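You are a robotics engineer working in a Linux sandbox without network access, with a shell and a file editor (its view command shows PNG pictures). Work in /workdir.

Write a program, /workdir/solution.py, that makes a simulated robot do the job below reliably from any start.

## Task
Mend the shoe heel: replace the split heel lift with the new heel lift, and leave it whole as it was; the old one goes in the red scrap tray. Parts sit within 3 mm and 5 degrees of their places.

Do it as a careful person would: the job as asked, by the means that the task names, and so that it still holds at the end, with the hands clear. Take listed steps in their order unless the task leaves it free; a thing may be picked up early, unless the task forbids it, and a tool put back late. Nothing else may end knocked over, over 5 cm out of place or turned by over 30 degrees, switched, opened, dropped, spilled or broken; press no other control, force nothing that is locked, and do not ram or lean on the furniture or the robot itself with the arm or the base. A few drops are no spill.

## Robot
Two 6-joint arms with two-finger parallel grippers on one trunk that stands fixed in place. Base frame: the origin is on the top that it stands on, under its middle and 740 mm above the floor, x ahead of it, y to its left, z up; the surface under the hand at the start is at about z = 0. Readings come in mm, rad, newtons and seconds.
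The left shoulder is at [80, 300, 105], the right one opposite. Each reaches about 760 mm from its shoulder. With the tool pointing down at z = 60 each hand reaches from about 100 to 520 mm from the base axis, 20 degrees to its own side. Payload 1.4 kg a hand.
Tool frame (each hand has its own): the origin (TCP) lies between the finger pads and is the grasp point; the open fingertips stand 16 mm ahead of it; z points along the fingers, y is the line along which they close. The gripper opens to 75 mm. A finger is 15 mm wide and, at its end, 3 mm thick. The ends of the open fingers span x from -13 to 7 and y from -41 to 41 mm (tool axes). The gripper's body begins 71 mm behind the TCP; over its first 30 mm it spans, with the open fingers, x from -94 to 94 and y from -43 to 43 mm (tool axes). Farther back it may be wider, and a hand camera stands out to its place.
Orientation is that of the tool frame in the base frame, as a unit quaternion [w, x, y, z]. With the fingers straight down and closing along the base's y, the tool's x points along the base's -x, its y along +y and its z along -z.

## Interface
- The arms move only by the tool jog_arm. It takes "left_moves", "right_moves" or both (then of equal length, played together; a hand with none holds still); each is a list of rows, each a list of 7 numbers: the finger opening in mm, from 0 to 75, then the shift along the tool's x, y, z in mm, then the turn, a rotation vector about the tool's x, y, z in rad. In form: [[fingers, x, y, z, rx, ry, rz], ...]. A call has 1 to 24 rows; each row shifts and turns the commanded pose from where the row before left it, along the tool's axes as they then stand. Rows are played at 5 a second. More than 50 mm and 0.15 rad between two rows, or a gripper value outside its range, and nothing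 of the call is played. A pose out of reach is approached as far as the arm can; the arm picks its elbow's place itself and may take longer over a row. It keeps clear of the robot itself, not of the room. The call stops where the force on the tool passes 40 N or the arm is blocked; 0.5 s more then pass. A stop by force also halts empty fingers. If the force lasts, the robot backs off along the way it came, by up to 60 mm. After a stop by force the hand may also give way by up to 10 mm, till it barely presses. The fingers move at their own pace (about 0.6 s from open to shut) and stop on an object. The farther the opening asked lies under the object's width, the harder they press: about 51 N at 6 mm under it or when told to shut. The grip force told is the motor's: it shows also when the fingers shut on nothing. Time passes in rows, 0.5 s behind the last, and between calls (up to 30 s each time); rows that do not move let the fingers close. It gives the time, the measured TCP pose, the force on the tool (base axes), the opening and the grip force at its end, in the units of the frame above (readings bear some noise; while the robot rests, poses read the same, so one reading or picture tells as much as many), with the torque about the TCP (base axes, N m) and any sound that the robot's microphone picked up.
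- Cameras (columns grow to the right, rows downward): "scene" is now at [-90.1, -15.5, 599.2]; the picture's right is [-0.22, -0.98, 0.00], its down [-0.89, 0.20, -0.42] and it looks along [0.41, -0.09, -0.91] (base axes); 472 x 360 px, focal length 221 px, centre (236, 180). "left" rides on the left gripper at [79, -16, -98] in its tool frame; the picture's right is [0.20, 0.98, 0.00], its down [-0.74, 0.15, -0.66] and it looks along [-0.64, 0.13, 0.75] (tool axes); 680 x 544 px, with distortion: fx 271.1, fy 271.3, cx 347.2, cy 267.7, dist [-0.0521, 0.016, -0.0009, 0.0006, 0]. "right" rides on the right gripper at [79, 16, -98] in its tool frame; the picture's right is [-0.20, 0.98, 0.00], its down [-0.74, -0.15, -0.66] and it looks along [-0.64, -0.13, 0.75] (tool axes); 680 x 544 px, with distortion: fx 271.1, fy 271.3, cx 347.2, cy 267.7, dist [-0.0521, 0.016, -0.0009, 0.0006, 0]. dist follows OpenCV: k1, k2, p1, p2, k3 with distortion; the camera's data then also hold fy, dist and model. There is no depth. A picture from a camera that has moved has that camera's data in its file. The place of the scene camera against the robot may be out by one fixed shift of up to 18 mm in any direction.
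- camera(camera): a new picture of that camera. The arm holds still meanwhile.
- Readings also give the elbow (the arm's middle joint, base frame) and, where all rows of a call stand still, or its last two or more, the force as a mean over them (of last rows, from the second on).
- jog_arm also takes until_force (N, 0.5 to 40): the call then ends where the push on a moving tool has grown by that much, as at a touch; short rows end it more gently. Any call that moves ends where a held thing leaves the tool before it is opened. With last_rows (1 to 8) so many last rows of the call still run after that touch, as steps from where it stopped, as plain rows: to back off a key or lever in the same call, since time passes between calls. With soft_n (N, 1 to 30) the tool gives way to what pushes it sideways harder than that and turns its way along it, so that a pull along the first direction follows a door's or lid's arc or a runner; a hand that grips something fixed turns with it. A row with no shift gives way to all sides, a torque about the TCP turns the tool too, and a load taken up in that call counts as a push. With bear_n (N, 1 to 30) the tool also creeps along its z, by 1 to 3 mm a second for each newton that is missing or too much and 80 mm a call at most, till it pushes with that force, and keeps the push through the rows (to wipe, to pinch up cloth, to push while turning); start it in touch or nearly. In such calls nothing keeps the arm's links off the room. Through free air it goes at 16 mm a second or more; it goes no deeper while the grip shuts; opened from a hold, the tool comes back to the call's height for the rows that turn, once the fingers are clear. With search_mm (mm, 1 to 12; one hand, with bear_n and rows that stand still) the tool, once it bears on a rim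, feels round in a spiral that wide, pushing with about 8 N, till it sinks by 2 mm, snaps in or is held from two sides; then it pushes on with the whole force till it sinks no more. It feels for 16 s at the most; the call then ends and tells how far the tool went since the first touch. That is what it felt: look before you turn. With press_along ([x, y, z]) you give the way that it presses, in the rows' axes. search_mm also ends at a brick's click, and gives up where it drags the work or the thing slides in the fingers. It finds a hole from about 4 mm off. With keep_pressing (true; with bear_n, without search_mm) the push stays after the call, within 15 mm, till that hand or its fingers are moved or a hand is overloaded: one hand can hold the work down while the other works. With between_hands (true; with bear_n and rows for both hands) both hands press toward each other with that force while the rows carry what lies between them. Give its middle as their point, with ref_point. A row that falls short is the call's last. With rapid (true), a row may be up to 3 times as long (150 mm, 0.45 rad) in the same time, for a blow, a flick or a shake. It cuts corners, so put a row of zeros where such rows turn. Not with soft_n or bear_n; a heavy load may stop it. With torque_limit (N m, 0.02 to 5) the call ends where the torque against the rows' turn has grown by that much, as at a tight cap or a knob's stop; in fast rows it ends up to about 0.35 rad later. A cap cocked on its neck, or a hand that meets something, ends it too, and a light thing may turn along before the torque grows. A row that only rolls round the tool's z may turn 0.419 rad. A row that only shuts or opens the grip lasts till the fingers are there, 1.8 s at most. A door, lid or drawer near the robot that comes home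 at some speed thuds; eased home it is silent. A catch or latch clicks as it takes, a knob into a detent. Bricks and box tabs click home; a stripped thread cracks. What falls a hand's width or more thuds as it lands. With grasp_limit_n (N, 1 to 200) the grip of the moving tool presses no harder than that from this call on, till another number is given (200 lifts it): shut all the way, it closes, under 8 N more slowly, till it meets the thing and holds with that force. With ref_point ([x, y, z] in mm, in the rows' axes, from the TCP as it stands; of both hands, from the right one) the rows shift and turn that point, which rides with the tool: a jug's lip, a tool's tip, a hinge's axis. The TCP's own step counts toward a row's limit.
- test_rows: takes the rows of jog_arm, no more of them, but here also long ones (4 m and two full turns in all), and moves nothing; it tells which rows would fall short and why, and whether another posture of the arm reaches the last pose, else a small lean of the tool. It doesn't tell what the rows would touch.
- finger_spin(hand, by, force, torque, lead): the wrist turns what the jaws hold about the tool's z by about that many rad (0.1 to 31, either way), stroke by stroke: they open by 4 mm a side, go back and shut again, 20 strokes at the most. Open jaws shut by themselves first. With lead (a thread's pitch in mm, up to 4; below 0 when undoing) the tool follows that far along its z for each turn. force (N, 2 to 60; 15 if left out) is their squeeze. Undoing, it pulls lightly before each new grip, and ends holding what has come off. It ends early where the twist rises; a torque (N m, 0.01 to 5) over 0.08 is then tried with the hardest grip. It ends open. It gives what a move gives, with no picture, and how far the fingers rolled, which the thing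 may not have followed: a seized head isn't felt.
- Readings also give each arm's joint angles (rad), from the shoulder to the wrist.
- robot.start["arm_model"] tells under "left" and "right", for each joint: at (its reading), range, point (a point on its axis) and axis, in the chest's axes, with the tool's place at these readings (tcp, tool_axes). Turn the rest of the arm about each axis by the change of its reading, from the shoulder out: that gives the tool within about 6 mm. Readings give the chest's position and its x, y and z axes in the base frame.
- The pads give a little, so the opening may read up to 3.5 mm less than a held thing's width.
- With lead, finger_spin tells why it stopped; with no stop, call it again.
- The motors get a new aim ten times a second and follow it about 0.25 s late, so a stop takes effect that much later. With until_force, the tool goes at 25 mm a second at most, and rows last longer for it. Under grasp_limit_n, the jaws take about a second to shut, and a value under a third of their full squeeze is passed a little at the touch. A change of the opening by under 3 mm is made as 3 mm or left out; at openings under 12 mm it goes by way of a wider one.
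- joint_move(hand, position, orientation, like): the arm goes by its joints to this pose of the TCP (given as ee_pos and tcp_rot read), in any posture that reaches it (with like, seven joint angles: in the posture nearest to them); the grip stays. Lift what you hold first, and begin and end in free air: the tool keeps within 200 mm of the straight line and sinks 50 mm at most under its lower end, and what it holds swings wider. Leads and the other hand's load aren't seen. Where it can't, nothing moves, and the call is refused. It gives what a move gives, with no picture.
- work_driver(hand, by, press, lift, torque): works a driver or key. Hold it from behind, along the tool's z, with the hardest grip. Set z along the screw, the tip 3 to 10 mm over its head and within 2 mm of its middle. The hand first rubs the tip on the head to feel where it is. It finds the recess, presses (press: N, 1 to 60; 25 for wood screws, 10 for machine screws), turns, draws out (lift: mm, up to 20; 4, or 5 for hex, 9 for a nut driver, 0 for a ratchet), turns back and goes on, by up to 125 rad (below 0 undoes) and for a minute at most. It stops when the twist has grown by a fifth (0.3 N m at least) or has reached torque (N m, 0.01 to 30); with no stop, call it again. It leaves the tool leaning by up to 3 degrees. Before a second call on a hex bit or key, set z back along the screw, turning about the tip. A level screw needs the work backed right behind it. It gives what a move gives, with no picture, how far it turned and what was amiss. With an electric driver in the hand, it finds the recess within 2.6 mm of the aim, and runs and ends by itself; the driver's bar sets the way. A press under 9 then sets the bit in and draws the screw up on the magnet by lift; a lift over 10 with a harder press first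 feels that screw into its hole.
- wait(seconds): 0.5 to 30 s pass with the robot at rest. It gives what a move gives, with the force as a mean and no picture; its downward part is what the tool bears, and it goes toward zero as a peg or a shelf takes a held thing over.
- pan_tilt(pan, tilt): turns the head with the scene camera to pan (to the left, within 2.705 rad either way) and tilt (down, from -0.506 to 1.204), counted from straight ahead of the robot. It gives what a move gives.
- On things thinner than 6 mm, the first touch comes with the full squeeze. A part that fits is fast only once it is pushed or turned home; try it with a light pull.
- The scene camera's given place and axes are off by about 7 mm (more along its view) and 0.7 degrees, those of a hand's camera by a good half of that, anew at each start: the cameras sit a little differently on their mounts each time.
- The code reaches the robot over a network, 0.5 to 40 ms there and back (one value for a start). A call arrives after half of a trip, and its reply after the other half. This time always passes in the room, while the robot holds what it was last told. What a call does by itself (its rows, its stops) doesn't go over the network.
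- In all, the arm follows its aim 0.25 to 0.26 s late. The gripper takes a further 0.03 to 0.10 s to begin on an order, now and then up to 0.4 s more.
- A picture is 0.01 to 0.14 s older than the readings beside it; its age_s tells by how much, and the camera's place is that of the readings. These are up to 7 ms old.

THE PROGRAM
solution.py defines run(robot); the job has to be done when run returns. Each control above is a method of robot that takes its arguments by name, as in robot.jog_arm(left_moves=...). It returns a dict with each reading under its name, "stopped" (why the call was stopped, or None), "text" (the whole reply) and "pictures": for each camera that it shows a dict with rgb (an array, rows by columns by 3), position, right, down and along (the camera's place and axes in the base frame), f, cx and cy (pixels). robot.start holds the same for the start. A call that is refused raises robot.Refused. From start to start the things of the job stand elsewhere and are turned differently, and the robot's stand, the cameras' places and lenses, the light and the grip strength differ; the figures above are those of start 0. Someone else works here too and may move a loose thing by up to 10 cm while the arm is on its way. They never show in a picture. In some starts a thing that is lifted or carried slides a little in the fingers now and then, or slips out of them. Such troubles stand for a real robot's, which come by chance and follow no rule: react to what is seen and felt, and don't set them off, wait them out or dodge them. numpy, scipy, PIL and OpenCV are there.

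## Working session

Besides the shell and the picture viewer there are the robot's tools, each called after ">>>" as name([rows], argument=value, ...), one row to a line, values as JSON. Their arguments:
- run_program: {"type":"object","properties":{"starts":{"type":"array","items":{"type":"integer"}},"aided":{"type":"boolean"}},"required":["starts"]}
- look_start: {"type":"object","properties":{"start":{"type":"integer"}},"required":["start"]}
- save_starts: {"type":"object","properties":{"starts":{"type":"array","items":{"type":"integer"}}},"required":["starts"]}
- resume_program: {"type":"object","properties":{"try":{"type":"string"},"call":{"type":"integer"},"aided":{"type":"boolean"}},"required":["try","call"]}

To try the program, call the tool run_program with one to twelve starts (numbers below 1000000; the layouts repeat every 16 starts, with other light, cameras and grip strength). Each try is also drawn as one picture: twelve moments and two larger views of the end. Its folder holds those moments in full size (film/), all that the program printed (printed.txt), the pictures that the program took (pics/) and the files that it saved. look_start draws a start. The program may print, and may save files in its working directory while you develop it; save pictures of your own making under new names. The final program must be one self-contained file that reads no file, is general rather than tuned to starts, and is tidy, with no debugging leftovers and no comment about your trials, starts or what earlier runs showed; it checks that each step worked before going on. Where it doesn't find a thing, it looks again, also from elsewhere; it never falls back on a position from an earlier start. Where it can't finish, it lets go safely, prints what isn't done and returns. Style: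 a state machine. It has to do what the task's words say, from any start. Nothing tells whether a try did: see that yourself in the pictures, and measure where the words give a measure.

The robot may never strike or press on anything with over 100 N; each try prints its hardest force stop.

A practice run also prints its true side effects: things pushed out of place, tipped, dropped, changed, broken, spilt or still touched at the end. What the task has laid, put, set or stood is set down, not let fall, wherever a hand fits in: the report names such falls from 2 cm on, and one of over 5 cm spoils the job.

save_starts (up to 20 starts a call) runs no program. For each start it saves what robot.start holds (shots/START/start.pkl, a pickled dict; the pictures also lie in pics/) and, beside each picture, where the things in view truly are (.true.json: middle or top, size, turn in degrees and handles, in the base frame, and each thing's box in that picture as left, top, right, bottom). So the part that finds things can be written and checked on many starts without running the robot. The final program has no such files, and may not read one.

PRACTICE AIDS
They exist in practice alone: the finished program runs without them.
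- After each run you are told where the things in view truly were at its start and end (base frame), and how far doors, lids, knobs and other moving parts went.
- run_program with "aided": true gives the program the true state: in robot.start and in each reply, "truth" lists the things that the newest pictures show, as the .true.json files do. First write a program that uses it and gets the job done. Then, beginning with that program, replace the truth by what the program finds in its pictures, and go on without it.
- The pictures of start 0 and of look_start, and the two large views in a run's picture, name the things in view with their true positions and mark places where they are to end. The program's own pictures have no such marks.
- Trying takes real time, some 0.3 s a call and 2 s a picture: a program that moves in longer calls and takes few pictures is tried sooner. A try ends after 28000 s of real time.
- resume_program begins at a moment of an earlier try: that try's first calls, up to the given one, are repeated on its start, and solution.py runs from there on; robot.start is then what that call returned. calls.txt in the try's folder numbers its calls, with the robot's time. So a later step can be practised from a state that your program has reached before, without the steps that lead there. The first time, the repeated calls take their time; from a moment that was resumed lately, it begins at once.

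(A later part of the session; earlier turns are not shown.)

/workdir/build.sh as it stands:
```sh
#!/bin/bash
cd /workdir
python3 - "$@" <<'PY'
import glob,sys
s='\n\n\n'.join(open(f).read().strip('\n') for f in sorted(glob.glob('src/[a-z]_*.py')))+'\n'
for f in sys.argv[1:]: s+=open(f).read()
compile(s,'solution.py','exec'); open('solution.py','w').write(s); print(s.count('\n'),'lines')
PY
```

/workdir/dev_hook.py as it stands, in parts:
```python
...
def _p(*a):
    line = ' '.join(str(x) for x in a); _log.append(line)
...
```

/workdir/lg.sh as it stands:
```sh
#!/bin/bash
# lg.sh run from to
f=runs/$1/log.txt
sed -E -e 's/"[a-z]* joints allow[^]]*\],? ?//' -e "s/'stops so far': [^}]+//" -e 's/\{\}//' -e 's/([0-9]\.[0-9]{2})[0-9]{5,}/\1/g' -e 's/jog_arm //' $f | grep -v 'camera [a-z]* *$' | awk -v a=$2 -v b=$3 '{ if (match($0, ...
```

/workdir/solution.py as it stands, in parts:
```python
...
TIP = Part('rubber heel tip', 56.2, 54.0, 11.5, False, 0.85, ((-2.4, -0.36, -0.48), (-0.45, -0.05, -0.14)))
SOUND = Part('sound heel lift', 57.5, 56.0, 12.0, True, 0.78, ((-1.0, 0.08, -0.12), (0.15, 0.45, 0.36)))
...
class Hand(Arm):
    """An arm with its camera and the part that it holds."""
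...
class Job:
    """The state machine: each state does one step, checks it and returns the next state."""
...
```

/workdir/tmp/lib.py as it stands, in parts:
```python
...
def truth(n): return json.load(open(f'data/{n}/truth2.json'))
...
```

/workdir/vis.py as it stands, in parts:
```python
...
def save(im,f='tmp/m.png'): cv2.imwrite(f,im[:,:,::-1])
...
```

```bash
cd /workdir && cat lg2.sh resume.sh && ls runs/052_start209 && ls runs/052_start209/pics | head -150 | tr '\n' ' ' && sed -n 140,200p runs/052_start209/calls.txt | cut -c1-220
```

```text
#!/bin/bash
./lg.sh "$@" | grep -v "stand False" | sed -E 's/ T \[[^]]*\]//; s/ tint \[[^]]*\]//; s/(heel lift|heel tip)//; s/  +/ /g; s/array//'
#!/bin/bash
# resume.sh run call [extra hook]
cd /workdir
python3 - "$1" "$2" <<'PY'
import pickle,sys
s=pickle.load(open(f'runs/{sys.argv[1]}/states.pkl','rb')); n=int(sys.argv[2])
open('tmp/resume_hook.py','w').write(f'\nRESUME = ({n}, {s[n]!r})\n')
PY
./build.sh dev_hook.py tmp/resume_hook.py $3
calls.txt
film
film.png
pics
printed.txt
solution.py
000_left.json 000_left.png 000_right.json 000_right.png 000_scene.json 000_scene.png 010_scene.json 010_scene.png 012_scene.json 012_scene.png 018_left.json 018_left.png 020_left.json 020_left.png 023_left.json 023_left.png 028_left.json 028_left.png 032_left.json 032_left.png 035_left.json 035_left.png 046_left.json 046_left.png 048_left.json 048_left.png 050_left.json 050_left.png 055_left.json 055_left.png 059_left.json 059_left.png 062_left.json 062_left.png 076_right.json 076_right.png 080_right.json 080_right.png 083_right.json 083_right.png 086_right.json 086_right.png 089_right.json 089_right.png 093_right.json 093_right.png 097_right.json 097_right.png 100_right.json 100_right.png 102_right.json 102_right.png 113_right.json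 113_right.png 117_left.json 117_left.png 120_left.json 120_left.png 122_left.json 122_left.png 124_left.json 124_left.png 127_left.json 127_left.png 131_left.json 131_left.png 135_left.json 135_left.png 144_left.json 144_left.png 146_left.json 146_left.png 149_left.json 149_left.png 151_left.json 151_left.png 154_left.json 154_left.png 158_left.json 158_left.png 159_left.json 159_left.png 161_left.json 161_left.png 163_left.json 163_left.png 165_left.json 165_left.png 167_left.json 167_left.png 172_left.json 172_left.png 175_left.json 175_left.png 178_left.json 178_left.png 180_left.json 180_left.png 182_left.json 182_left.png 184_left.json 184_left.png 187_left.json 187_left.png 191_left.json 191_left.png 192_left.json 192_left.png 194_left.json 194_left.png 196_left.json 196_left.png 198_left.json 198_left.png 201_left.json 201_left.png 203_left.json 203_left.png 207_left.json 207_left.png 210_left.json 210_left.png 213_left.json 213_left.png 215_left.json 215_left.png 217_left.json 217_left.png 220_left.json 220_left.png 224_left.json 224_left.png 225_left.json 225_left.png 227_left.json 227_left.png 229_left.json 229_left.png 231_left.json 231_left.png 238_left.json 238_left.png 241_left.json 241_left.png 243_left.json 243_left.png 245_left.json 245_left.png 249_scene.json 249_scene.png 140 225.3 s camera
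141 226.5 s jog_arm
142 227.9 s jog_arm
143 229.4 s jog_arm
144 229.5 s camera
145 235.2 s jog_arm
146 238.0 s jog_arm
147 238.0 s camera
148 240.6 s jog_arm
149 240.7 s camera
150 242.3 s jog_arm
151 242.4 s camera
152 244.1 s jog_arm
153 244.1 s camera
154 245.6 s jog_arm
155 245.6 s camera
156 247.0 s jog_arm
157 248.8 s jog_arm
158 248.8 s camera
159 254.8 s jog_arm
160 259.6 s jog_arm
161 259.6 s camera
162 259.8 s camera
163 261.9 s jog_arm
164 261.9 s camera
165 263.7 s jog_arm
166 263.7 s camera
167 265.6 s jog_arm
168 265.7 s camera
169 268.4 s jog_arm
170 268.4 s camera
171 270.3 s jog_arm
172 270.3 s camera
173 271.6 s jog_arm
174 272.9 s jog_arm
175 274.5 s jog_arm
176 274.5 s camera
177 280.4 s jog_arm
178 281.7 s jog_arm
179 281.7 s camera
180 284.5 s jog_arm
181 284.5 s camera
182 286.2 s jog_arm
183 286.2 s camera
184 287.9 s jog_arm
185 287.9 s camera
186 289.5 s jog_arm
187 291.3 s jog_arm
188 291.3 s camera
189 297.1 s jog_arm
190 300.5 s jog_arm
191 300.5 s camera
192 300.7 s camera
193 302.6 s jog_arm
194 302.7 s camera
195 305.4 s jog_arm
196 305.4 s camera
197 307.1 s jog_arm
198 307.2 s camera
199 308.6 s jog_arm
200 310.4 s jog_arm
```

View /workdir/runs/052_start209/film.png

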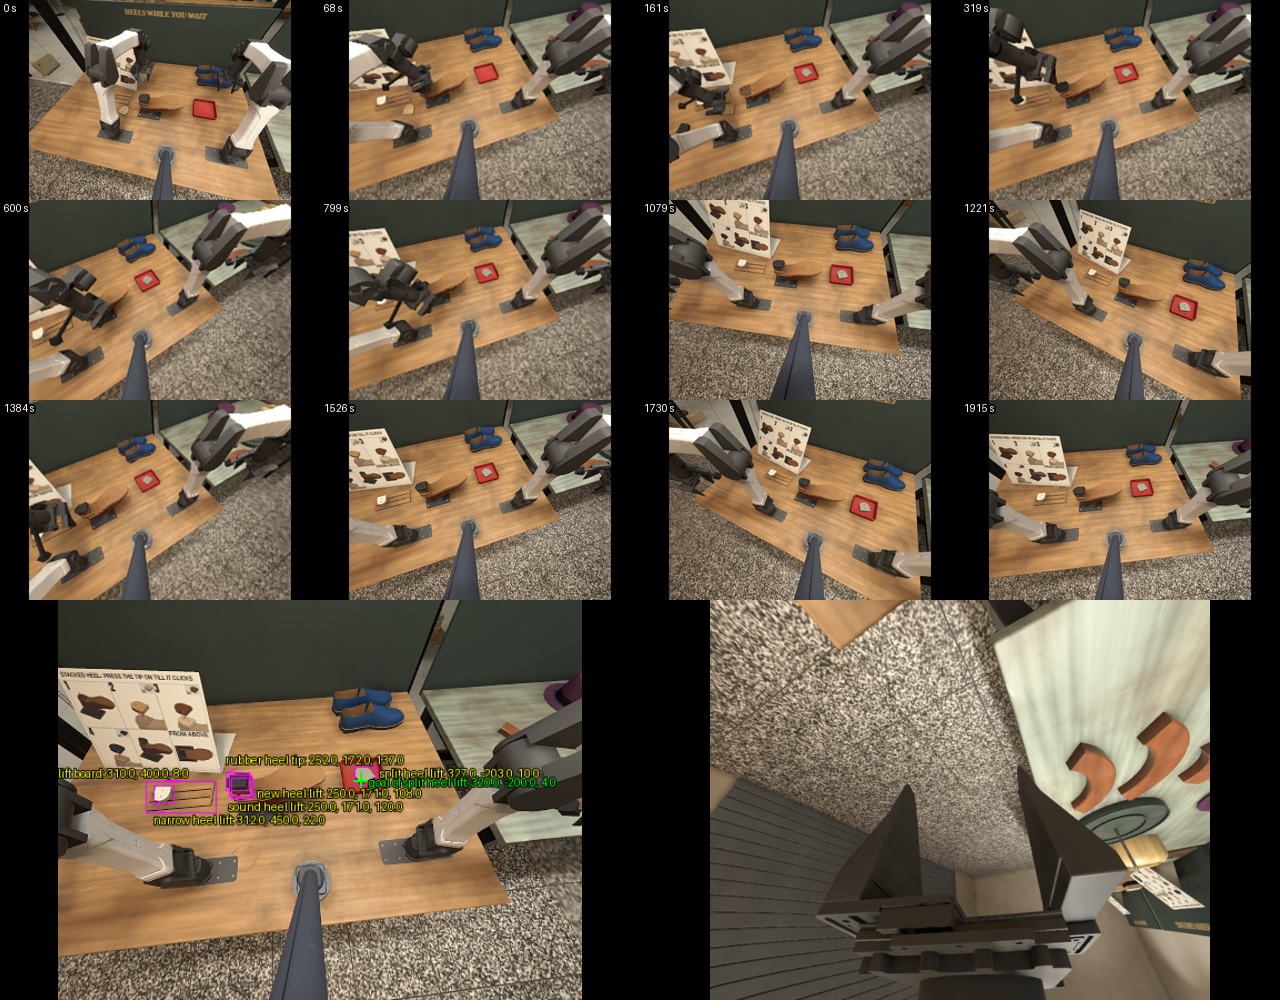

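```bash
cd /workdir && sed -n 200,260p runs/052_start209/calls.txt | cut -c1-220 | tr '\n' ';' && cat runs/052_start209/printed.txt && python3 - <<'EOF'
from PIL import Image, ImageDraw
ns=[213,220,224,225,227,229,231,238,241,243,245]
W=Image.new('RGB',(4*400,3*400))
import glob
for k,n in enumerate(ns):
    im=Image.open(f'runs/052_start209/pics/{n}_left.png').convert('RGB').crop((190,120,510,440)).resize((400,400),Image.LANCZOS)
    ImageDraw.Draw(im).text((5,5),str(n),fill='yellow')
    W.paste(im,(k%4*400,k//4*400))
W.save('tmp/m.png')
EOF
```

```text
200 310.4 s jog_arm;201 311.6 s jog_arm;202 312.7 s jog_arm;203 314.1 s jog_arm;204 315.8 s jog_arm;205 315.9 s camera;206 318.9 s jog_arm;207 318.9 s camera;208 320.4 s jog_arm;209 320.5 s camera;210 323.4 s jog_arm;211 323.4 s camera;212 329.2 s jog_arm;213 330.1 s jog_arm;214 331.7 s pan_tilt;215 331.7 s camera;216 333.1 s pan_tilt;217 333.2 s camera;218 339.5 s jog_arm;219 339.5 s camera;220 342.8 s jog_arm;221 342.8 s camera;222 347.9 s jog_arm;223 348.0 s camera;224 350.2 s jog_arm;225 350.2 s camera;226 355.4 s jog_arm;227 355.4 s camera;228 357.3 s jog_arm;229 357.3 s camera;230 361.2 s jog_arm;231 361.2 s camera;232 365.6 s jog_arm;233 365.7 s camera;234 367.6 s jog_arm;235 367.7 s camera;236 395.5 s jog_arm;237 395.5 s camera;238 398.1 s jog_arm;239 398.1 s camera;240 401.0 s jog_arm;241 401.0 s camera;242 403.4 s jog_arm;243 403.4 s camera;244 405.8 s jog_arm;245 405.8 s camera;246 407.8 s jog_arm;247 413.2 s jog_arm;248 413.2 s camera;249 419.0 s jog_arm;250 423.6 s jog_arm;251 423.6 s camera;252 424.8 s joint_move;253 427.2 s jog_arm;254 427.2 s camera;255 429.9 s jog_arm;256 429.9 s camera;257 430.9 s joint_move;258 433.2 s jog_arm;259 433.2 s camera;260 435.2 s jog_arm;search: the rubber heel tip is nowhere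 to be seen
search: the rubber heel tip is nowhere to be seen
search: the rubber heel tip is nowhere to be seen
search: the rubber heel tip is nowhere to be seen
search: the rubber heel tip is nowhere to be seen
Not done: put the rubber heel tip on; press the tip home; check the mended heel.
```

View /workdir/tmp/m.png

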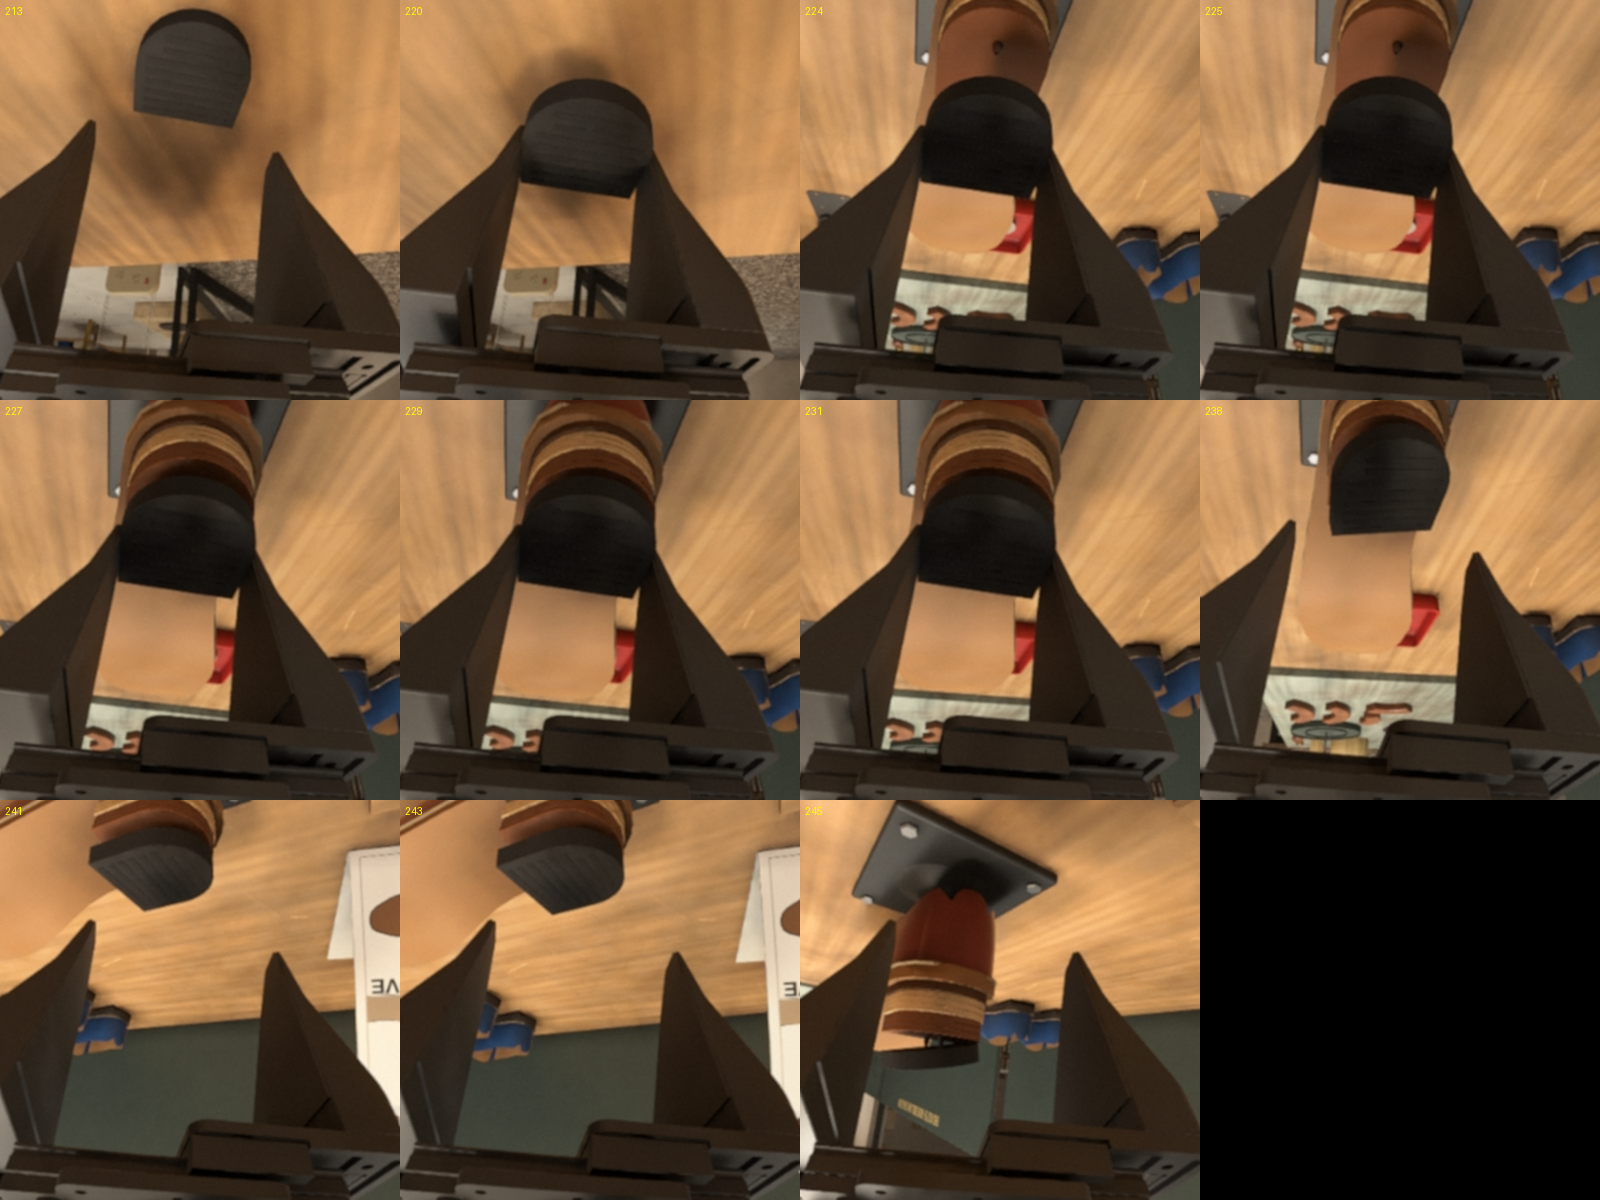

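```bash
cd /workdir && cat dev_hook.py && cat tmp/lib.py && cat tmp/fakejob.py | head -60 && cat lg.sh && cat runs/052_start209/pics/238_left.json
```

```text
# ---- DEV
import re as _re, time as _time
np.set_printoptions(precision=1, suppress=True, linewidth=200)
VERBOSE = True
_log = []
def _p(*a):
    line = ' '.join(str(x) for x in a); _log.append(line)
class _Spy:
    def __init__(s, r): s.r = r; s.start = r.start; s.Refused = r.Refused; s.t = 0; s.n = 0; s.truth = {}
    def __getattr__(s, name):
        def call(**kw):
            rep = getattr(s.r, name)(**kw); s.t = rep.get('time', s.t); s.n += 1
            for t in rep.get('truth', []):
                if 'centre' in t: s.truth[t['name']] = t
            extra = {k: v for k, v in rep.items() if not _re.match(r'(left|right|chest|head|time|text|pictures|truth|age|stops)', k) and v}
            h = kw.get('hand') or kw.get('camera') or next((k[:-6] for k in kw if k.endswith('_moves')), None)
            if name == 'camera': _p(f'   #{s.n} camera', h, extra or '')
            elif h: _p(f'   #{s.n} {s.t}', name, h, len(kw.get(h+'_moves', [])), rep[h+'_ee_pos'], 'F', rep.get(h+'_mean force', rep[h+'_ft_force']), 'T', rep[h+'_ft_torque'], 'g', rep[h+'_opening'], rep[h+'_grasp_force'], extra or '')
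            return rep
        return call
def _g(e): return f'{e[:3]} {e[3:]/DEG}'
def _wrap(cls, name, after):
    f = getattr(cls, name)
    def w(self, *a, **k):
        out = f(self, *a, **k); after(self, out, *a, **k); return out
    w.__name__ = name; setattr(cls, name, w)
_fit = fit_model; _last = []
def fit_model(*a, **k):
    f = _fit(*a, **k)
    if f: _last.append(f'{f.score:.2f}/{f.count}')
    return f
def _fits():
    s = ' '.join(_last[-7:]); _last.clear(); return s
_wrap(Hand, 'see_stand', lambda s, o, *a, **k: _p('      stand', o, _fits(), s.stand[:3, 3], round(heading(s.stand)/DEG, 1), 'off', s.chain.offset/DEG, ('held@stand ' + _g(gap(s.stand, s.tool@s.in_hand))) if s.held else ''))
_wrap(Hand, 'see_held', lambda s, o, *a: _p('      held', s.held.name, _fits(), 'tips', carry(inverse(s.in_hand), Z*16), 'rot', turn_of(inverse(s.in_hand)@inverse(pointing_down((0, 0, 0), 0)))/DEG, 'tint', [round(float(v), 2) for v in a[0].top_tint(s.held, inverse(s.mount)@s.in_hand)]))
_wrap(Hand, 'see_part', lambda s, o, *a: _p('      part', a[1].name, _fits(), None if o is None else (o[:3, 3], round(heading(o)/DEG), round(tilt(o)/DEG), np.round(a[0].top_tint(a[1], inverse(a[0].pose)@o), 2).tolist())))
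_wrap(Hand, 'approach', lambda s, o, g: _p('      approach err', (s.tool-g)[:3, 3]))
_wrap(Hand, 'push_down', lambda s, o, *a: _p('      push', a, round(o, 1), 'lag', (1e3*(s.chain.solve(s.aim, s.motors, -1)-s.motors)).round()))
_wrap(Job, 'inspect', lambda s, o, part, place, *a: _p('    inspect', part.name, place, o[0] and o[0].side))
_wrap(Job, 'track_down', lambda s, o, part, *a: _p('    tracked', part.name, len(o), s.world.lying[part][:3, 3] if part in s.world.lying else ''))
_sp = sight_parts
def sight_parts(shot, part, *a):
    out = _sp(shot, part, *a); _p('      sighted', _fits(), [(round(float(s), 2), p[:3, 3].round().tolist(), round(tilt(p)/DEG)) for s, p in out]); return out
_wrap(Job, 'grips_for', lambda s, o, h, part, pose, direct=False: direct or _p('    grips', h.side, [(round(float(m), 1), round(float(r)), t, round(np.arcsin(-g[2, 0])/DEG)) for m, r, _, t, g in o[:4]]))
def _state(name):
    f = getattr(Job, name)
    def w(self):
        part = self.holder().held if self.holder() else self.wanted()
        _save(self); _p(f'== {name} {part.name if part else ""} t={self.robot.t} #{self.robot.n}'); _seq.append(f'{name}:{part.name.split()[0] if part else ""}#{self.robot.n}')
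        try: return f(self)
        except Exception as e: _p('   !!', repr(e), _fits()); _seq[-1] += '!'; raise
    w.__name__ = name; setattr(Job, name, w)
_seq = []
for _n in ('survey', 'take_off', 'park', 'scrap', 'search', 'pick_up', 'put_on', 'press_home', 'recover', 'finish', 'turn_over', 'topple', 'draw_out', 'check'):
    if hasattr(Job, _n): _state(_n)
import pickle as _pk
_PARTS = {p.name: p for p in (TIP, SOUND, SPLIT, NEW)}
def _enc(x):
    if isinstance(x, Part): return ('#P', x.name)
    if isinstance(x, Block): return ('#B', tuple(x))
    if isinstance(x, dict): return ('#C' if isinstance(x, Counter) else '#D', [(_enc(k), _enc(v)) for k, v in x.items() if k not in ('pictures', 'truth')])
    if isinstance(x, (list, tuple, set)): return ('#' + type(x).__name__, [_enc(v) for v in x])
    return x
def _dec(x):
    if not isinstance(x, tuple): return x
    t, v = x
    if t == '#P': return _PARTS[v]
    if t == '#B': return Block(*v)
    if t in ('#D', '#C'): return (Counter if t == '#C' else dict)({_dec(k): _dec(w) for k, w in v})
    return {'#list': list, '#tuple': tuple, '#set': set}[t](_dec(w) for w in v)
_states = {}
def _own(o): return _enc({k: v for k, v in vars(o).items() if k not in ('robot', 'world', 'chain', 'left', 'right', 'hands', 'head_views', 'survey', 'shove', 'wanted')})
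def _save(job): _states[job.robot.n] = _pk.dumps((_enc(job.robot.start), [_own(o) for o in (job, job.world, job.left, job.right, job.left.chain, job.right.chain)]))
RESUME = FIRST = None
def run(robot):
    spy = _Spy(robot)
    if RESUME:
        start, own = _pk.loads(RESUME[1]); spy.start = _dec(start); spy.n = RESUME[0]
    job = Job(spy)
    if RESUME:
        for o, d in zip((job, job.world, job.left, job.right, job.left.chain, job.right.chain), own): vars(o).update(_dec(d))
        job.survey = job.choose
    try: FIRST(job) if FIRST else job.run()
    finally:
        _pk.dump(_states, open('states.pkl', 'wb')); open('log.txt', 'w').write('\n'.join(_log)); print(' '.join(_seq))
import glob, pickle, sys, json, time, os
for f in sorted(glob.glob('src/[a-z]_*.py')): exec(compile(open(f).read(), f, 'exec'))
import vis
np.set_printoptions(precision=2,suppress=True,linewidth=170)
def pics(n,cam): return sorted(glob.glob(f'data/{n}/pics/*_{cam}.png'))
def truth(n): return json.load(open(f'data/{n}/truth2.json'))
def tpose(t,part):
    p=frame(t['centre'],Z*t['yaw']*DEG); return p@frame(-centre_of(part))
def drawfit(s,model,pose,box=None,scale=2,gamma=.8,extra=()):
    o=Outline(s,model,pose);px=o.place(pose)[0];c=o.clarities(pose)>.4
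    rgb=s.rgb.copy(); rgb[s.covered>0]=rgb[s.covered>0]*.7+[0,0,70]
    return vis.zoom({'rgb':rgb.clip(0,255).astype(np.uint8)},box or (0,0,s.width,s.height),scale,lines=extra,pts=[(px[c],(0,255,0)),(px[~c],(255,0,255))],gamma=gamma)
def tile(ims,cols):
    h=max(i.shape[0] for i in ims);w=max(i.shape[1] for i in ims);W=np.zeros((h*((len(ims)+cols-1)//cols),w*cols,3),np.uint8)
    for k,i in enumerate(ims): W[(k//cols)*h:(k//cols)*h+i.shape[0],(k%cols)*w:(k%cols)*w+i.shape[1]]=i
    return W
def cover_hand(s,hand,mount,opening):
    for side,o in finger_outlines(hand,opening):
        root=np.array([[x,y+opening/2,-66] for x in (-36,10) for y in (0,25)])*[1,side,1]
        s.cover(carry(inverse(mount),np.vstack([o,root])))
    s.cover(carry(inverse(mount),corners_of((-45,-60,-110),(25,60,-62))))
def handshot(f,hand,opening=75,mounts={}):
    d=os.path.dirname(f); 
    if (d,hand) not in mounts:
        s0=Shot(vis.load(f'{d}/000_{hand}.png')); mounts[d,hand]=inverse(fit_model(s0,finger_model(hand,75),inverse(MOUNTS[hand]),spread(4,.4),20).pose)
    s=Shot(vis.load(f)); cover_hand(s,hand,mounts[d,hand],opening); s.mount=mounts[d,hand]; return s
def runpics(run):
    """call number -> picture file"""
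    calls=[l.split() for l in open(f'runs/{run}/calls.txt')]
    ns=[int(c[0]) for c in calls if c[-1]=='camera']
    fs=[f for f in sorted(glob.glob(f'runs/{run}/pics/*.png'),key=lambda f:int(os.path.basename(f).split('_')[0])) if not os.path.basename(f).startswith('000')]
    assert len(ns)==len(fs),(len(ns),len(fs))
    return dict(zip(ns,fs))
def logpics(run):
    """logged call number -> picture file"""
    fs=sorted([f for f in glob.glob(f'runs/{run}/pics/*.png') if not os.path.basename(f).startswith('000')],key=lambda f:int(os.path.basename(f).split('_')[0]))
    seq=[]
    for l in open(f'runs/{run}/log.txt'):
        if ' camera ' in l and l.strip().startswith('#'): seq.append(int(l.split()[0][1:]))
        if 'DROP' in l: seq+=[-1,-1]
    return dict(zip(seq,fs[-len(seq):]))
import pickle,numpy as np
exec(open('solution.py').read())
def load(run,n):
    s=pickle.load(open(f'runs/{run}/states.pkl','rb'))
    start,own=pickle.loads(s[n])
    class R: pass
    r=R(); r.start=_dec(start); r.Refused=Exception
    job=Job(r)
    for o, d in zip((job, job.world, job.left, job.right, job.left.chain, job.right.chain), own): vars(o).update(_dec(d))
    return job
#!/bin/bash
# lg.sh run from to
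f=runs/$1/log.txt
sed -E -e 's/"[a-z]* joints allow[^]]*\],? ?//' -e "s/'stops so far': [^}]+//" -e 's/\{\}//' -e 's/([0-9]\.[0-9]{2})[0-9]{5,}/\1/g' -e 's/jog_arm //' $f | grep -v 'camera [a-z]* *$' | awk -v a=$2 -v b=$3 '{ if (match($0,/#[0-9]+/)) n=substr($0,RSTART+1,RLENGTH-1)+0; if (n>=a && n<=b) print }' | cut -c1-200
{"position": [228.5, 273.2, 257.0], "right": [0.9769, 0.2138, -0.0063], "down": [0.1233, -0.5387, 0.8334], "along": [0.1748, -0.8149, -0.5526], "f": 271.1, "cx": 347.2, "cy": 267.7, "fy": 271.3, "dist": [-0.0521, 0.016, -0.0009, 0.0006, 0], "model": "radial", "age_s": 0.048}
```

```bash
cd /workdir && cp solution.py tmp/solution_052.py && cat > tmp/stop_hook.py <<'EOF'

_search0 = Job.search
def _search1(self):
    try: return _search0(self)
    except Trouble as e:
        if 'nowhere' in str(e):
            print('STOP', e); return None
        raise
_search1.__name__ = 'search'
Job.search = _search1
def _truth(job, name='rubber heel tip'):
    t = job.robot.truth.get(name)
    return t and (np.round(t['centre'], 1).tolist(), round(t['yaw'], 1), {k: v for k, v in t.items() if k in ('tilt', 'up')})
_see0 = Hand.see_stand
def _see1(self, shot, stack, **k):
    out = _see0(self, shot, stack, **k)
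    if self.held:
        t, b = self.robot.truth.get(self.held.name), self.robot.truth.get('sound heel lift' if self.held == TIP else 'new heel lift')
        if t and b and self.held in (TIP, SOUND): _p('      TRUE rel', np.round(np.array(t['centre']) - b['centre'], 1), round(t['yaw'] - b['yaw'], 1))
    return out
Hand.see_stand = _see1
EOF
./build.sh dev_hook.py tmp/stop_hook.py
```

```text
1880 lines
```

>>> run_program(starts=[209,211,219], aided=true)

```text
start 209: the program ran to its end; ended at 343 s after 232 calls; force stops 0; side effects: none; picture: runs/053_start209/film.png
truly, at the start (base frame, mm): new heel lift middle [216.0, 308.0, 6.0], turned 168.0 degrees; sound heel lift middle [250.0, 171.0, 120.0], turned -90.0 degrees; rubber heel tip middle [250.0, 170.0, 132.0], turned -90.0 degrees; split heel lift middle [250.0, 171.0, 108.0], turned -90.0 degrees; red scrap tray top [320.0, -200.0, 4.0], turned -90.0 degrees; red scrap tray middle [320.0, -200.0, 15.0], turned -90.0 degrees; mended loafer middle [578.0, -287.0, 44.0], turned -82.0 degrees; lift board middle [310.0, 400.0, 8.0], turned -90.0 degrees; narrow heel lift middle [312.0, 450.0, 22.0], turned 0.0 degrees; leaflet middle [520.0, 474.0, 133.0], turned -100.0 degrees; mended loafer middle [682.0, -273.0, 44.0], turned -82.0 degrees
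truly, at the end (base frame, mm): new heel lift middle [250.0, 171.0, 108.0], turned -89.0 degrees; sound heel lift middle [250.0, 171.0, 120.0], turned -90.0 degrees; rubber heel tip middle [250.0, 170.0, 132.0], turned -91.0 degrees; split heel lift middle [328.0, -201.0, 10.0], turned -160.0 degrees; red scrap tray top [320.0, -200.0, 4.0], turned -90.0 degrees; narrow heel lift middle [312.0, 450.0, 22.0], turned 0.0 degrees; lift board middle [310.0, 400.0, 8.0], turned -90.0 degrees
put_on: the rubber heel tip slipped out of the fingers
The heel is mended and the split lift lies in the tray.
survey:rubber#0 take_off:rubber#10 park:rubber#22 take_off:sound#32 park:sound#44 take_off:split#54 scrap:split#78 pick_up:new#93 park:new#107 pick_up:new#117 put_on:new#128 pick_up:sound#144 put_on:sound#156 pick_up:rubber#174 put_on:rubber#186! recover:rubber#187 search:rubber#190 pick_up:rubber#192 put_on:rubber#203 press_home:#216 finish:#228

start 211: the program ran to its end; ended at 350 s after 231 calls; force stops 0; side effects: none; picture: runs/053_start211/film.png
truly, at the start (base frame, mm): new heel lift middle [187.0, 155.0, 6.0], turned -6.0 degrees; sound heel lift middle [250.0, 71.0, 120.0], turned -90.0 degrees; rubber heel tip middle [250.0, 70.0, 132.0], turned -90.0 degrees; split heel lift middle [250.0, 71.0, 108.0], turned -90.0 degrees; red scrap tray top [320.0, -300.0, 4.0], turned -90.0 degrees; red scrap tray middle [320.0, -300.0, 15.0], turned -90.0 degrees; narrow heel lift middle [312.0, 350.0, 22.0], turned 0.0 degrees; lift board middle [310.0, 300.0, 8.0], turned -90.0 degrees; leaflet middle [588.0, 236.0, 133.0], turned -81.0 degrees; mended loafer middle [578.0, -387.0, 44.0], turned -82.0 degrees; mended loafer middle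 [682.0, -373.0, 44.0], turned -82.0 degrees
truly, at the end (base frame, mm): new heel lift middle [250.0, 71.0, 108.0], turned -90.0 degrees; sound heel lift middle [249.0, 70.0, 120.0], turned -90.0 degrees; rubber heel tip middle [250.0, 70.0, 132.0], turned -90.0 degrees; split heel lift middle [320.0, -302.0, 10.0], turned 179.0 degrees; red scrap tray top [320.0, -300.0, 4.0], turned -90.0 degrees; narrow heel lift middle [312.0, 350.0, 22.0], turned 0.0 degrees; lift board middle [310.0, 300.0, 8.0], turned -90.0 degrees
The heel is mended and the split lift lies in the tray.
survey:rubber#0 take_off:rubber#10 park:rubber#25 take_off:sound#36 park:sound#50 take_off:split#61 scrap:split#81 pick_up:new#94 park:new#106 pick_up:new#117 put_on:new#128 pick_up:sound#149 put_on:sound#163 pick_up:rubber#183 put_on:rubber#196 press_home:#214 finish:#227

start 219: the program ran to its end; ended at 330 s after 225 calls; force stops 0; side effects: none; picture: runs/053_start219/film.png
truly, at the start (base frame, mm): new heel lift middle [343.0, 168.0, 11.0], turned -6.0 degrees; sound heel lift middle [250.0, 71.0, 120.0], turned -90.0 degrees; rubber heel tip middle [250.0, 70.0, 132.0], turned -90.0 degrees; split heel lift middle [250.0, 71.0, 108.0], turned -90.0 degrees; red scrap tray top [320.0, -300.0, 4.0], turned -90.0 degrees; red scrap tray middle [320.0, -300.0, 15.0], turned -90.0 degrees; narrow heel lift middle [307.0, 344.0, 22.0], turned -6.0 degrees; lift board middle [300.0, 294.0, 8.0], turned -96.0 degrees; leaflet middle [550.0, 328.0, 133.0], turned -86.0 degrees; mended loafer middle [578.0, -387.0, 44.0], turned -82.0 degrees; mended loafer middle [682.0, -373.0, 44.0], turned -82.0 degrees
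truly, at the end (base frame, mm): new heel lift middle [250.0, 71.0, 108.0], turned -90.0 degrees; sound heel lift middle [249.0, 70.0, 120.0], turned -90.0 degrees; rubber heel tip middle [250.0, 70.0, 132.0], turned -91.0 degrees; split heel lift middle [320.0, -303.0, 10.0], turned 178.0 degrees; red scrap tray top [320.0, -300.0, 4.0], turned -90.0 degrees; narrow heel lift middle [307.0, 344.0, 22.0], turned -6.0 degrees; lift board middle [300.0, 294.0, 8.0], turned -96.0 degrees
put_on: the new heel lift missed the pins
The heel is mended and the split lift lies in the tray.
survey:rubber#0 take_off:rubber#10 park:rubber#22 take_off:sound#32 park:sound#44 take_off:split#54 scrap:split#67 pick_up:new#79 put_on:new#93! recover:new#104 put_on:new#106 pick_up:sound#119 put_on:sound#133 pick_up:rubber#151 put_on:rubber#165 pick_up:rubber#184 put_on:rubber#195 press_home:#208 finish:#221
```

```bash
cd /workdir && ./lg2.sh 053_start219 165 208
```

```text
== put_on rubber t=255.0 #165
 #166 260.8 left 24 [357.8, 240.6, 75.0] F [-2.2, 0.6, -0.5] g 50.8 52.3 
 #167 264.7 left 17 [248.7, 59.1, 193.6] F [-1.92, 1.82, -2.52] g 50.8 51.9 
 held rubber 0.84/67 tips [ 4.5 -0.8 6. ] rot [ 0.7 -14.4 1.2]
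 stand True 0.94/140 [246.6 71.4 102.8] -91.4 off [ 0. -0.1 -0. 2.3 1.7 0. ] held@stand [ 1.1 0.7 68.7] [-0.8 0.1 -0.8]
 TRUE rel [ 1. 0. 59.] 0.0
 held rubber 0.87/67 tips [ 3.7 -0.7 6.7] rot [ 0.7 -13.7 1.1]
 stand True 0.94/139 [246.4 71.3 102.7] -91.3 off [ 0. -0.1 -0. 2.3 1.7 0. ] held@stand [ 1.8 0.8 68. ] [-0.8 -0.6 -0.8]
 TRUE rel [ 1. 0. 59.] 0.0
 #170 266.8 left 6 [250.6, 58.2, 159.5] F [0.98, -2.16, 1.1] g 53.0 52.9 
 approach err [ 2.7 -1.6 0.7]
 held rubber 0.86/67 tips [ 5. -0.7 5.6] rot [ 0.4 -14.6 0.9]
 stand True 0.96/129 [247.9 72. 103.7] -91.1 off [ 0. -0.1 -0. 2.3 1.7 0. ] held@stand [ 1.8 1.7 34.3] [0.5 0.7 0.1]
 TRUE rel [ 2. -1. 24.] 1.0
 #172 268.5 left 5 [250.4, 58.9, 158.2] F [1.41, -2.2, 1.2] g 53.0 52.6 
 approach err [ 1.4 -0.3 -0.6]
 held rubber 0.86/67 tips [ 4.9 -0.5 5.9] rot [ 0.5 -14.2 1.1]
 stand True 0.95/126 [248.4 72.1 104.1] -91.0 off [ 0. -0.1 -0. 2.3 1.7 0. ] held@stand [ 1.4 1.1 32.3] [ 0.1 -0.6 -0.4]
 TRUE rel [ 1. -1. 23.] 1.0
 #174 271.2 left 10 [251.0, 58.1, 152.5] F [0.72, -1.38, 8.5] g 53.0 52.8 
 push (12, 1.5) 6.0 lag [ -2. 1. 39. -39. -0. -1.]
 stand True 0.96/125 [247.8 72. 103.3] -91.1 off [ 0. -0.1 -0. 2.3 1.7 0. ] held@stand [ 2.5 1.9 27.2] [ 0.5 -1.1 -0.5]
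 TRUE rel [ 2. -1. 18.] 1.0
 #176 272.8 left 5 [250.2, 58.2, 153.4] F [0.74, -1.3, 7.3] g 53.0 53.3 
 push (np.float64(11.15),) 11.9 lag [ -2. -7. 43. -44. -2. -3.]
 stand True 0.96/128 [247.9 71.4 103.5] -91.1 off [ 0. -0.1 -0. 2.3 1.7 0. ] held@stand [ 2.4 1.9 27.7] [ 1.6 -2.2 -0.5]
 TRUE rel [ 2. -1. 18.] 1.0
 #178 274.3 left 4 [250.4, 58.3, 153.8] F [0.92, -1.53, 5.49] g 53.0 52.8 
 #179 276.0 left 6 [250.3, 58.5, 152.6] F [-1.05, 0.73, 16.05] g 53.0 53.2 
 #180 277.2 left 3 [250.3, 58.5, 153.7] F [-1.03, 0.99, 0.88] g 53.0 53.0 
 #181 278.3 left 3 [250.0, 58.2, 153.9] F [-0.2, 0.41, -0.73] g 53.0 52.5 
 #182 279.6 left 3 [250.1, 58.1, 154.0] F [-0.69, 0.76, -0.86] g 75.0 0.1 
 #183 281.4 left 6 [250.9, 57.4, 187.9] F [-1.43, 1.82, -2.17] g 75.0 0.1 
 stand True 0.79/174 [247.9 71.9 102.6] -91.3 off [ 0. -0.1 -0. 2.3 1.7 0. ] 
 part rubber 0.92/67 (([249. , 71.3, 128.5]), -88, 11, [-1.53, -0.18, -0.28])
== pick_up rubber t=281.4 #184
 #185 283.7 left 8 [253.9, 88.3, 220.6] F [-0.37, 0.05, -1.29] g 75.0 0.0 
 inspect rubber [249. 71.3 128.5] left
 sighted 0.95/73 0.79/77 0.71/36 0.71/67 [(0.95, [251.0, 73.0, 129.0], 9), (0.71, [100.0, -65.0, 133.0], 3)]
 tracked rubber 1 [251.5 72.7 128.8]
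 grips left [(22.8, 11, 0, 15), (22.3, 11, 0, 20), (21.7, 11, 0, 25), (21.2, 11, 0, 30)]
 grips right [(1.5, 2, 180, 25), (1.0, 2, 180, 30)]
 #187 286.6 left 9 [257.8, 60.4, 194.4] F [-2.47, 1.47, -2.13] g 75.0 0.1 
 part rubber 0.93/68 (([249. , 70.6, 129.8]), -91, 10, [-1.51, -0.18, -0.28])
 #189 288.3 left 5 [257.2, 57.9, 164.9] F [1.94, -2.36, 1.73] g 75.0 0.1 
 part rubber 0.90/67 (([248.9, 70.7, 131.2]), -91, 10, [-1.70, -0.20, -0.28])
 #191 289.9 left 5 [256.6, 59.4, 149.9] F [1.8, -2.37, 1.05] g 75.0 0.0 
 approach err [1.8 0.4 0.5]
 part rubber 0.92/67 (([249.3, 70.5, 132.1]), -91, 10, [-1.69, -0.18, -0.27])
 #193 291.4 left 3 [256.4, 59.1, 149.8] F [2.39, -1.92, 2.0] g 53.2 52.8 
 #194 293.1 left 6 [256.9, 58.9, 189.3] F [-1.98, 1.67, -2.26] g 53.2 52.8 
 held rubber 0.76/67 0.71/67 0.84/67 0.76/67 0.76/67 0.60/68 tips [ 3.5 -0.5 4.5] rot [ -0.7 -14.1 -0.7]
== put_on rubber t=293.1 #195
 #196 295.0 left 5 [249.8, 61.2, 195.9] F [1.94, -1.86, 1.66] g 53.2 53.0 
 held rubber 0.82/67 tips [ 5. -0.5 3. ] rot [ 0.1 -15.9 -0.1]
 stand True 0.93/141 [247.7 72.1 103.9] -91.2 off [ 0. -0.1 -0. 2.3 1.7 0. ] held@stand [-1. 0.8 73.8] [-0.5 1.7 -0.4]
 TRUE rel [ 1. 1. 63.] 0.0
 held rubber 0.81/67 tips [ 5.5 -0.5 2.6] rot [ 0.1 -16.4 -0.1]
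 stand True 0.93/141 [247.7 72.1 103.9] -91.2 off [ 0. -0.1 -0. 2.3 1.7 0. ] held@stand [-1.5 0.8 74.3] [-0.5 2.2 -0.4]
 TRUE rel [ 1. 1. 63.] 0.0
 #199 297.1 left 6 [249.1, 59.3, 155.6] F [1.09, -2.17, 1.47] g 53.2 52.9 
 approach err [-0.4 -0.4 0.1]
 held rubber 0.81/67 tips [ 5.5 -0.5 2.7] rot [ 0.2 -15.9 -0. ]
 stand True 0.95/127 [248.3 71.5 103.9] -91.2 off [ 0. -0.1 -0. 2.3 1.7 0. ] held@stand [ 0.5 -0.7 33.4] [-0.3 -0.5 -0.5]
 TRUE rel [ 0. -1. 22.] 0.0
 #201 299.8 left 10 [249.1, 59.1, 147.0] F [1.0, -1.76, 6.39] g 53.2 53.0 
 push (12, 1.5) 2.7 lag [ 2. -11. 41. -40. -1. -0.]
 stand True 0.95/110 [248.2 71.3 103. ] -91.1 off [ 0. -0.1 -0. 2.3 1.7 0. ] held@stand [ 0.5 -0.6 25. ] [-0.3 -0.5 -0.5]
 TRUE rel [-1. -1. 13.] 0.0
 #203 301.2 left 4 [248.9, 59.0, 146.8] F [0.78, -1.08, 9.37] g 53.2 53.2 
 push (np.float64(9.02),) 8.9 lag [ -0. 4. 48. -46. -1. 2.]
 stand True 0.95/108 [247.9 70.9 102.9] -91.2 off [ 0. -0.1 -0. 2.3 1.7 0. ] held@stand [ 0.6 -0.6 25.1] [ 0.3 -1.2 -0.5]
 TRUE rel [-1. -1. 13.] 0.0
 #205 302.5 left 3 [248.7, 58.9, 147.5] F [0.0, -0.12, 4.67] g 53.2 52.3 
 #206 303.8 left 3 [248.8, 58.1, 147.8] F [0.05, -0.38, 0.67] g 75.0 0.0 
 #207 305.5 left 6 [249.6, 58.4, 182.1] F [-1.78, 1.59, -2.01] g 75.0 0.1 
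 stand True 0.94/174 [246.8 71.6 103.6] -91.2 off [ 0. -0.1 -0. 2.3 1.7 0. ] 
 part rubber 0.91/67 (([246.7, 71.9, 127.8]), -92, 0, [-1.48, -0.18, -0.28])
== press_home t=305.5 #208
```

```bash
cd /workdir && ./lg2.sh 053_start211 196 214; ./lg2.sh 053_start219 93 119
```

```text
== put_on rubber t=300.0 #196
 #197 305.7 left 24 [363.3, 299.1, 77.4] F [-0.2, 0.0, -0.6] g 50.2 59.0 
 #198 310.7 left 22 [248.4, 67.0, 193.5] F [-1.62, 2.23, -2.39] g 50.2 58.7 
 held rubber 0.82/66 tips [ 2.4 -0.4 5.5] rot [ -0.4 -14.2 -0.5]
 stand True 0.93/134 [249.5 72. 102.3] -89.6 off [ 0. 0. 0. 0.8 2. -0.1] held@stand [-0.4 1.1 69.6] [-0.6 0.7 -0. ]
 TRUE rel [ 2. 1. 58.] 0.0
 held rubber 0.80/66 tips [ 2.6 -0.4 5.4] rot [ -0.4 -14.3 -0.4]
 stand True 0.93/134 [249.5 72. 102.2] -89.6 off [ 0. 0. 0. 0.8 2. -0.1] held@stand [-0.6 1.1 69.8] [-0.6 0.9 -0.2]
 TRUE rel [ 2. 1. 58.] 0.0
 #201 312.8 left 6 [249.0, 64.6, 157.8] F [1.58, -2.27, 1.29] g 52.8 59.4 
 approach err [ 1.6 -1.3 0.5]
 held rubber 0.84/67 tips [ 2.8 -0.4 5.3] rot [ -0.2 -14. -0.3]
 stand True 0.94/122 [251. 72.4 102.6] -89.3 off [ 0. 0. 0. 0.8 2. -0.1] held@stand [ 2.3 0.6 33.7] [ 0.3 -0.4 -0.3]
 TRUE rel [ 1. -2. 22.] 0.0
 #203 314.7 left 6 [250.1, 64.3, 157.1] F [1.55, -2.32, 1.14] g 53.1 60.4 
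 approach err [ 0.8 -1.7 -0.1]
 held rubber 0.85/67 tips [ 2.8 -0.4 5.3] rot [ -0. -14.1 -0.2]
 stand True 0.93/121 [250.6 72.4 102.9] -89.3 off [ 0. 0. 0. 0.8 2. -0.1] held@stand [ 2.4 1.4 33.1] [-0.2 0.2 -0.1]
 TRUE rel [ 2. -2. 21.] 0.0
 #205 316.4 left 5 [248.3, 65.8, 158.8] F [1.57, -2.38, 1.39] g 53.1 60.3 
 approach err [0.1 0.2 1.1]
 held rubber 0.85/66 tips [ 2.7 -0.3 5.4] rot [ -0.2 -14.1 -0.4]
 stand True 0.94/124 [251.1 72.6 103. ] -89.2 off [ 0. 0. 0. 0.8 2. -0.1] held@stand [ 1.1 -0.1 34.5] [ 0.4 -0.5 -0.1]
 TRUE rel [ 1. -1. 23.] 0.0
 #207 319.4 left 11 [248.8, 66.0, 148.5] F [1.54, -1.19, 6.37] g 53.1 59.5 
 push (12, 1.5) 1.7 lag [ -3. -6. 28. -34. -2. -2.]
 stand True 0.95/111 [250.5 72.4 102.4] -89.3 off [ 0. 0. 0. 0.8 2. -0.1] held@stand [ 0.9 0.2 24.7] [ 0.3 -0.3 -0. ]
 TRUE rel [ 1. 0. 13.] 0.0
 #209 320.9 left 4 [248.4, 66.2, 149.0] F [1.18, -1.46, 6.23] g 53.1 60.1 
 push (np.float64(8.68),) 9.3 lag [ -1. -6. 31. -33. -1. -4.]
 stand True 0.95/107 [250.7 72.1 102.4] -89.2 off [ 0. 0. 0. 0.8 2. -0.1] held@stand [ 0.7 0.3 25.4] [ 1.2 -1.3 -0. ]
 TRUE rel [ 1. 0. 14.] 0.0
 #211 322.1 left 3 [248.1, 66.1, 149.2] F [0.21, 0.06, 3.46] g 53.1 59.9 
 #212 323.5 left 3 [248.4, 66.3, 149.3] F [-0.08, 0.18, 0.04] g 74.9 0.1 
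 #213 325.2 left 6 [249.7, 64.6, 182.9] F [-1.8, 2.1, -1.89] g 74.9 0.1 
 stand True 0.95/170 [251.4 72.4 103.2] -89.4 off [ 0. 0. 0. 0.8 2. -0.1] 
 part rubber 0.94/67 (([251.4, 72.1, 126.8]), -90, 1, [-1.54, -0.18, -0.27])
== press_home t=325.2 #214
== put_on new t=151.3 #93
 #94 156.9 left 24 [262.6, 71.7, 181.2] F [0.6, -0.1, -1.7] g 57.0 53.5 
 #95 158.5 left 5 [249.7, 61.0, 194.8] F [-0.76, 1.0, -2.29] g 57.0 53.2 
 held new 0.86/83 tips [ 5.3 -0.8 5.5] rot [ -0.1 -14.6 0.4]
 stand True 0.89/123 [246.1 72.2 103.2] -91.4 off [ 0. -0.1 -0. 2.3 1.7 0. ] held@stand [-1.3 2.2 70.1] [-0.2 -0.1 0.2]
 held new 0.87/83 tips [ 5.4 -0.8 5.6] rot [ -0.2 -14.6 0.4]
 stand True 0.89/123 [246.1 72.1 103.1] -91.4 off [ 0. -0.1 -0. 2.3 1.7 0. ] held@stand [-1.4 2.2 70.2] [-0.1 -0.1 0.2]
 #98 160.5 left 6 [249.8, 58.2, 156.3] F [1.58, -2.32, 0.93] g 57.0 53.4 
 approach err [ 2.4 -1.4 -1.6]
 held new 0.92/83 tips [ 6.1 -0.5 5. ] rot [ 0.2 -15.1 0.3]
 stand True 0.94/82 [248. 71.8 103.5] -91.1 off [ 0. -0.1 -0. 2.3 1.7 0. ] held@stand [ 1.1 0.5 32.2] [ 0. 0.5 -0.1]
 #100 163.2 left 10 [249.9, 57.2, 153.4] F [0.26, -0.6, 9.6] g 57.0 53.0 
 push (12, 1.5) 8.5 lag [ 2. 6. 44. -45. -1. 0.]
 stand True 0.94/83 [247.9 71.9 102.2] -91.1 off [ 0. -0.1 -0. 2.3 1.7 0. ] held@stand [ 2.2 1.4 30. ] [ 0.8 -0.4 -0.1]
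 #102 180.0 left 2 [248.8, 58.2, 155.0] F [-0.24, -0.35, 9.24] g 57.0 52.7 {'the left tool went since the first touch': [-0.9, 0.6, 1.1]}
 #103 180.8 joint_move left 0 [248.9, 57.6, 155.9] F [1.1, -1.3, 1.7] g 57.0 52.6 
 stand True 0.93/91 [248. 71.2 103.4] -91.1 off [ 0. -0.1 -0. 2.3 1.7 0. ] held@stand [ 2.8 1.5 31.2] [ 4.6 -4.3 -0.5]
 !! Trouble('the new missed the pins') 
== recover new t=180.8 #104
 #105 181.6 joint_move left 0 [249.0, 57.6, 155.9] F [0.6, 0.0, -0.4] g 57.0 53.3 
 #106 183.3 left 6 [249.1, 57.4, 195.1] F [-1.8, 2.04, -2.24] g 57.0 53.0 
== put_on new t=183.3 #106
 #107 184.9 left 5 [248.3, 59.1, 194.3] F [-2.12, 1.57, -2.72] g 57.0 52.8 
 held new 0.88/83 tips [ 5.7 -0.6 5.2] rot [ -0.2 -15.1 0.5]
 stand True 0.90/123 [247.6 72.6 103. ] -91.0 off [ 0. -0.1 -0. 2.3 1.7 0. ] held@stand [ 1.2 -0.6 70.1] [ 0.3 0.4 -0.7]
 held new 0.88/83 tips [ 5.7 -0.6 5.2] rot [ -0.1 -15. 0.5]
 stand True 0.90/124 [247.7 72.5 102.9] -91.1 off [ 0. -0.1 -0. 2.3 1.7 0. ] held@stand [ 1.1 -0.7 70.2] [ 0.3 0.3 -0.7]
 #110 187.0 left 6 [249.4, 59.6, 156.6] F [1.5, -2.42, 1.58] g 57.0 52.8 
 approach err [-0. 0. -1.3]
 held new 0.91/83 tips [ 6. -0.6 5. ] rot [ 0.2 -15.3 0.5]
 stand True 0.94/82 [247.8 72.1 103.1] -91.0 off [ 0. -0.1 -0. 2.3 1.7 0. ] held@stand [ 0.1 0.3 32.2] [-0.2 0.2 -0.1]
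 #112 189.7 left 10 [249.3, 58.8, 142.6] F [1.07, -1.03, 1.28] g 57.0 52.7 
 push (12, 1.5) -1.6 lag [ -0. -10. 18. -25. -1. 1.]
 stand True 0.95/73 [247.4 71.6 103. ] -91.2 off [ 0. -0.1 -0. 2.3 1.7 0. ] held@stand [ 0.4 0.5 18.7] [-0.3 0.4 -0.1]
 #114 191.9 left 8 [249.3, 58.3, 123.7] F [1.09, -0.22, 8.37] g 57.0 52.9 
 push (np.float64(26.65),) 8.3 lag [ 1. 4. 42. -47. -1. -1.]
 stand True 0.96/67 [247.7 70.9 103.2] -91.1 off [ 0. -0.1 -0. 2.3 1.7 0. ] held@stand [0.8 0.6 0.1] [ 0.1 -0.2 -0.1]
 #116 193.1 left 3 [249.5, 58.4, 124.2] F [0.07, -0.17, 0.91] g 57.0 53.2 
 #117 194.5 left 3 [249.6, 58.4, 124.2] F [0.18, -0.18, -0.09] g 75.0 0.1 
 #118 196.0 left 5 [249.5, 57.0, 159.1] F [-1.62, 2.06, -2.0] g 75.0 0.0 
 stand True 0.90/158 [246.9 71.5 103.5] -91.3 off [ 0. -0.1 -0. 2.3 1.7 0. ] 
 part new 0.86/83 (([247.2, 70.9, 103. ]), -91, 1, [-0.31, -0.02, -0.00])
== pick_up sound t=196.0 #119
```

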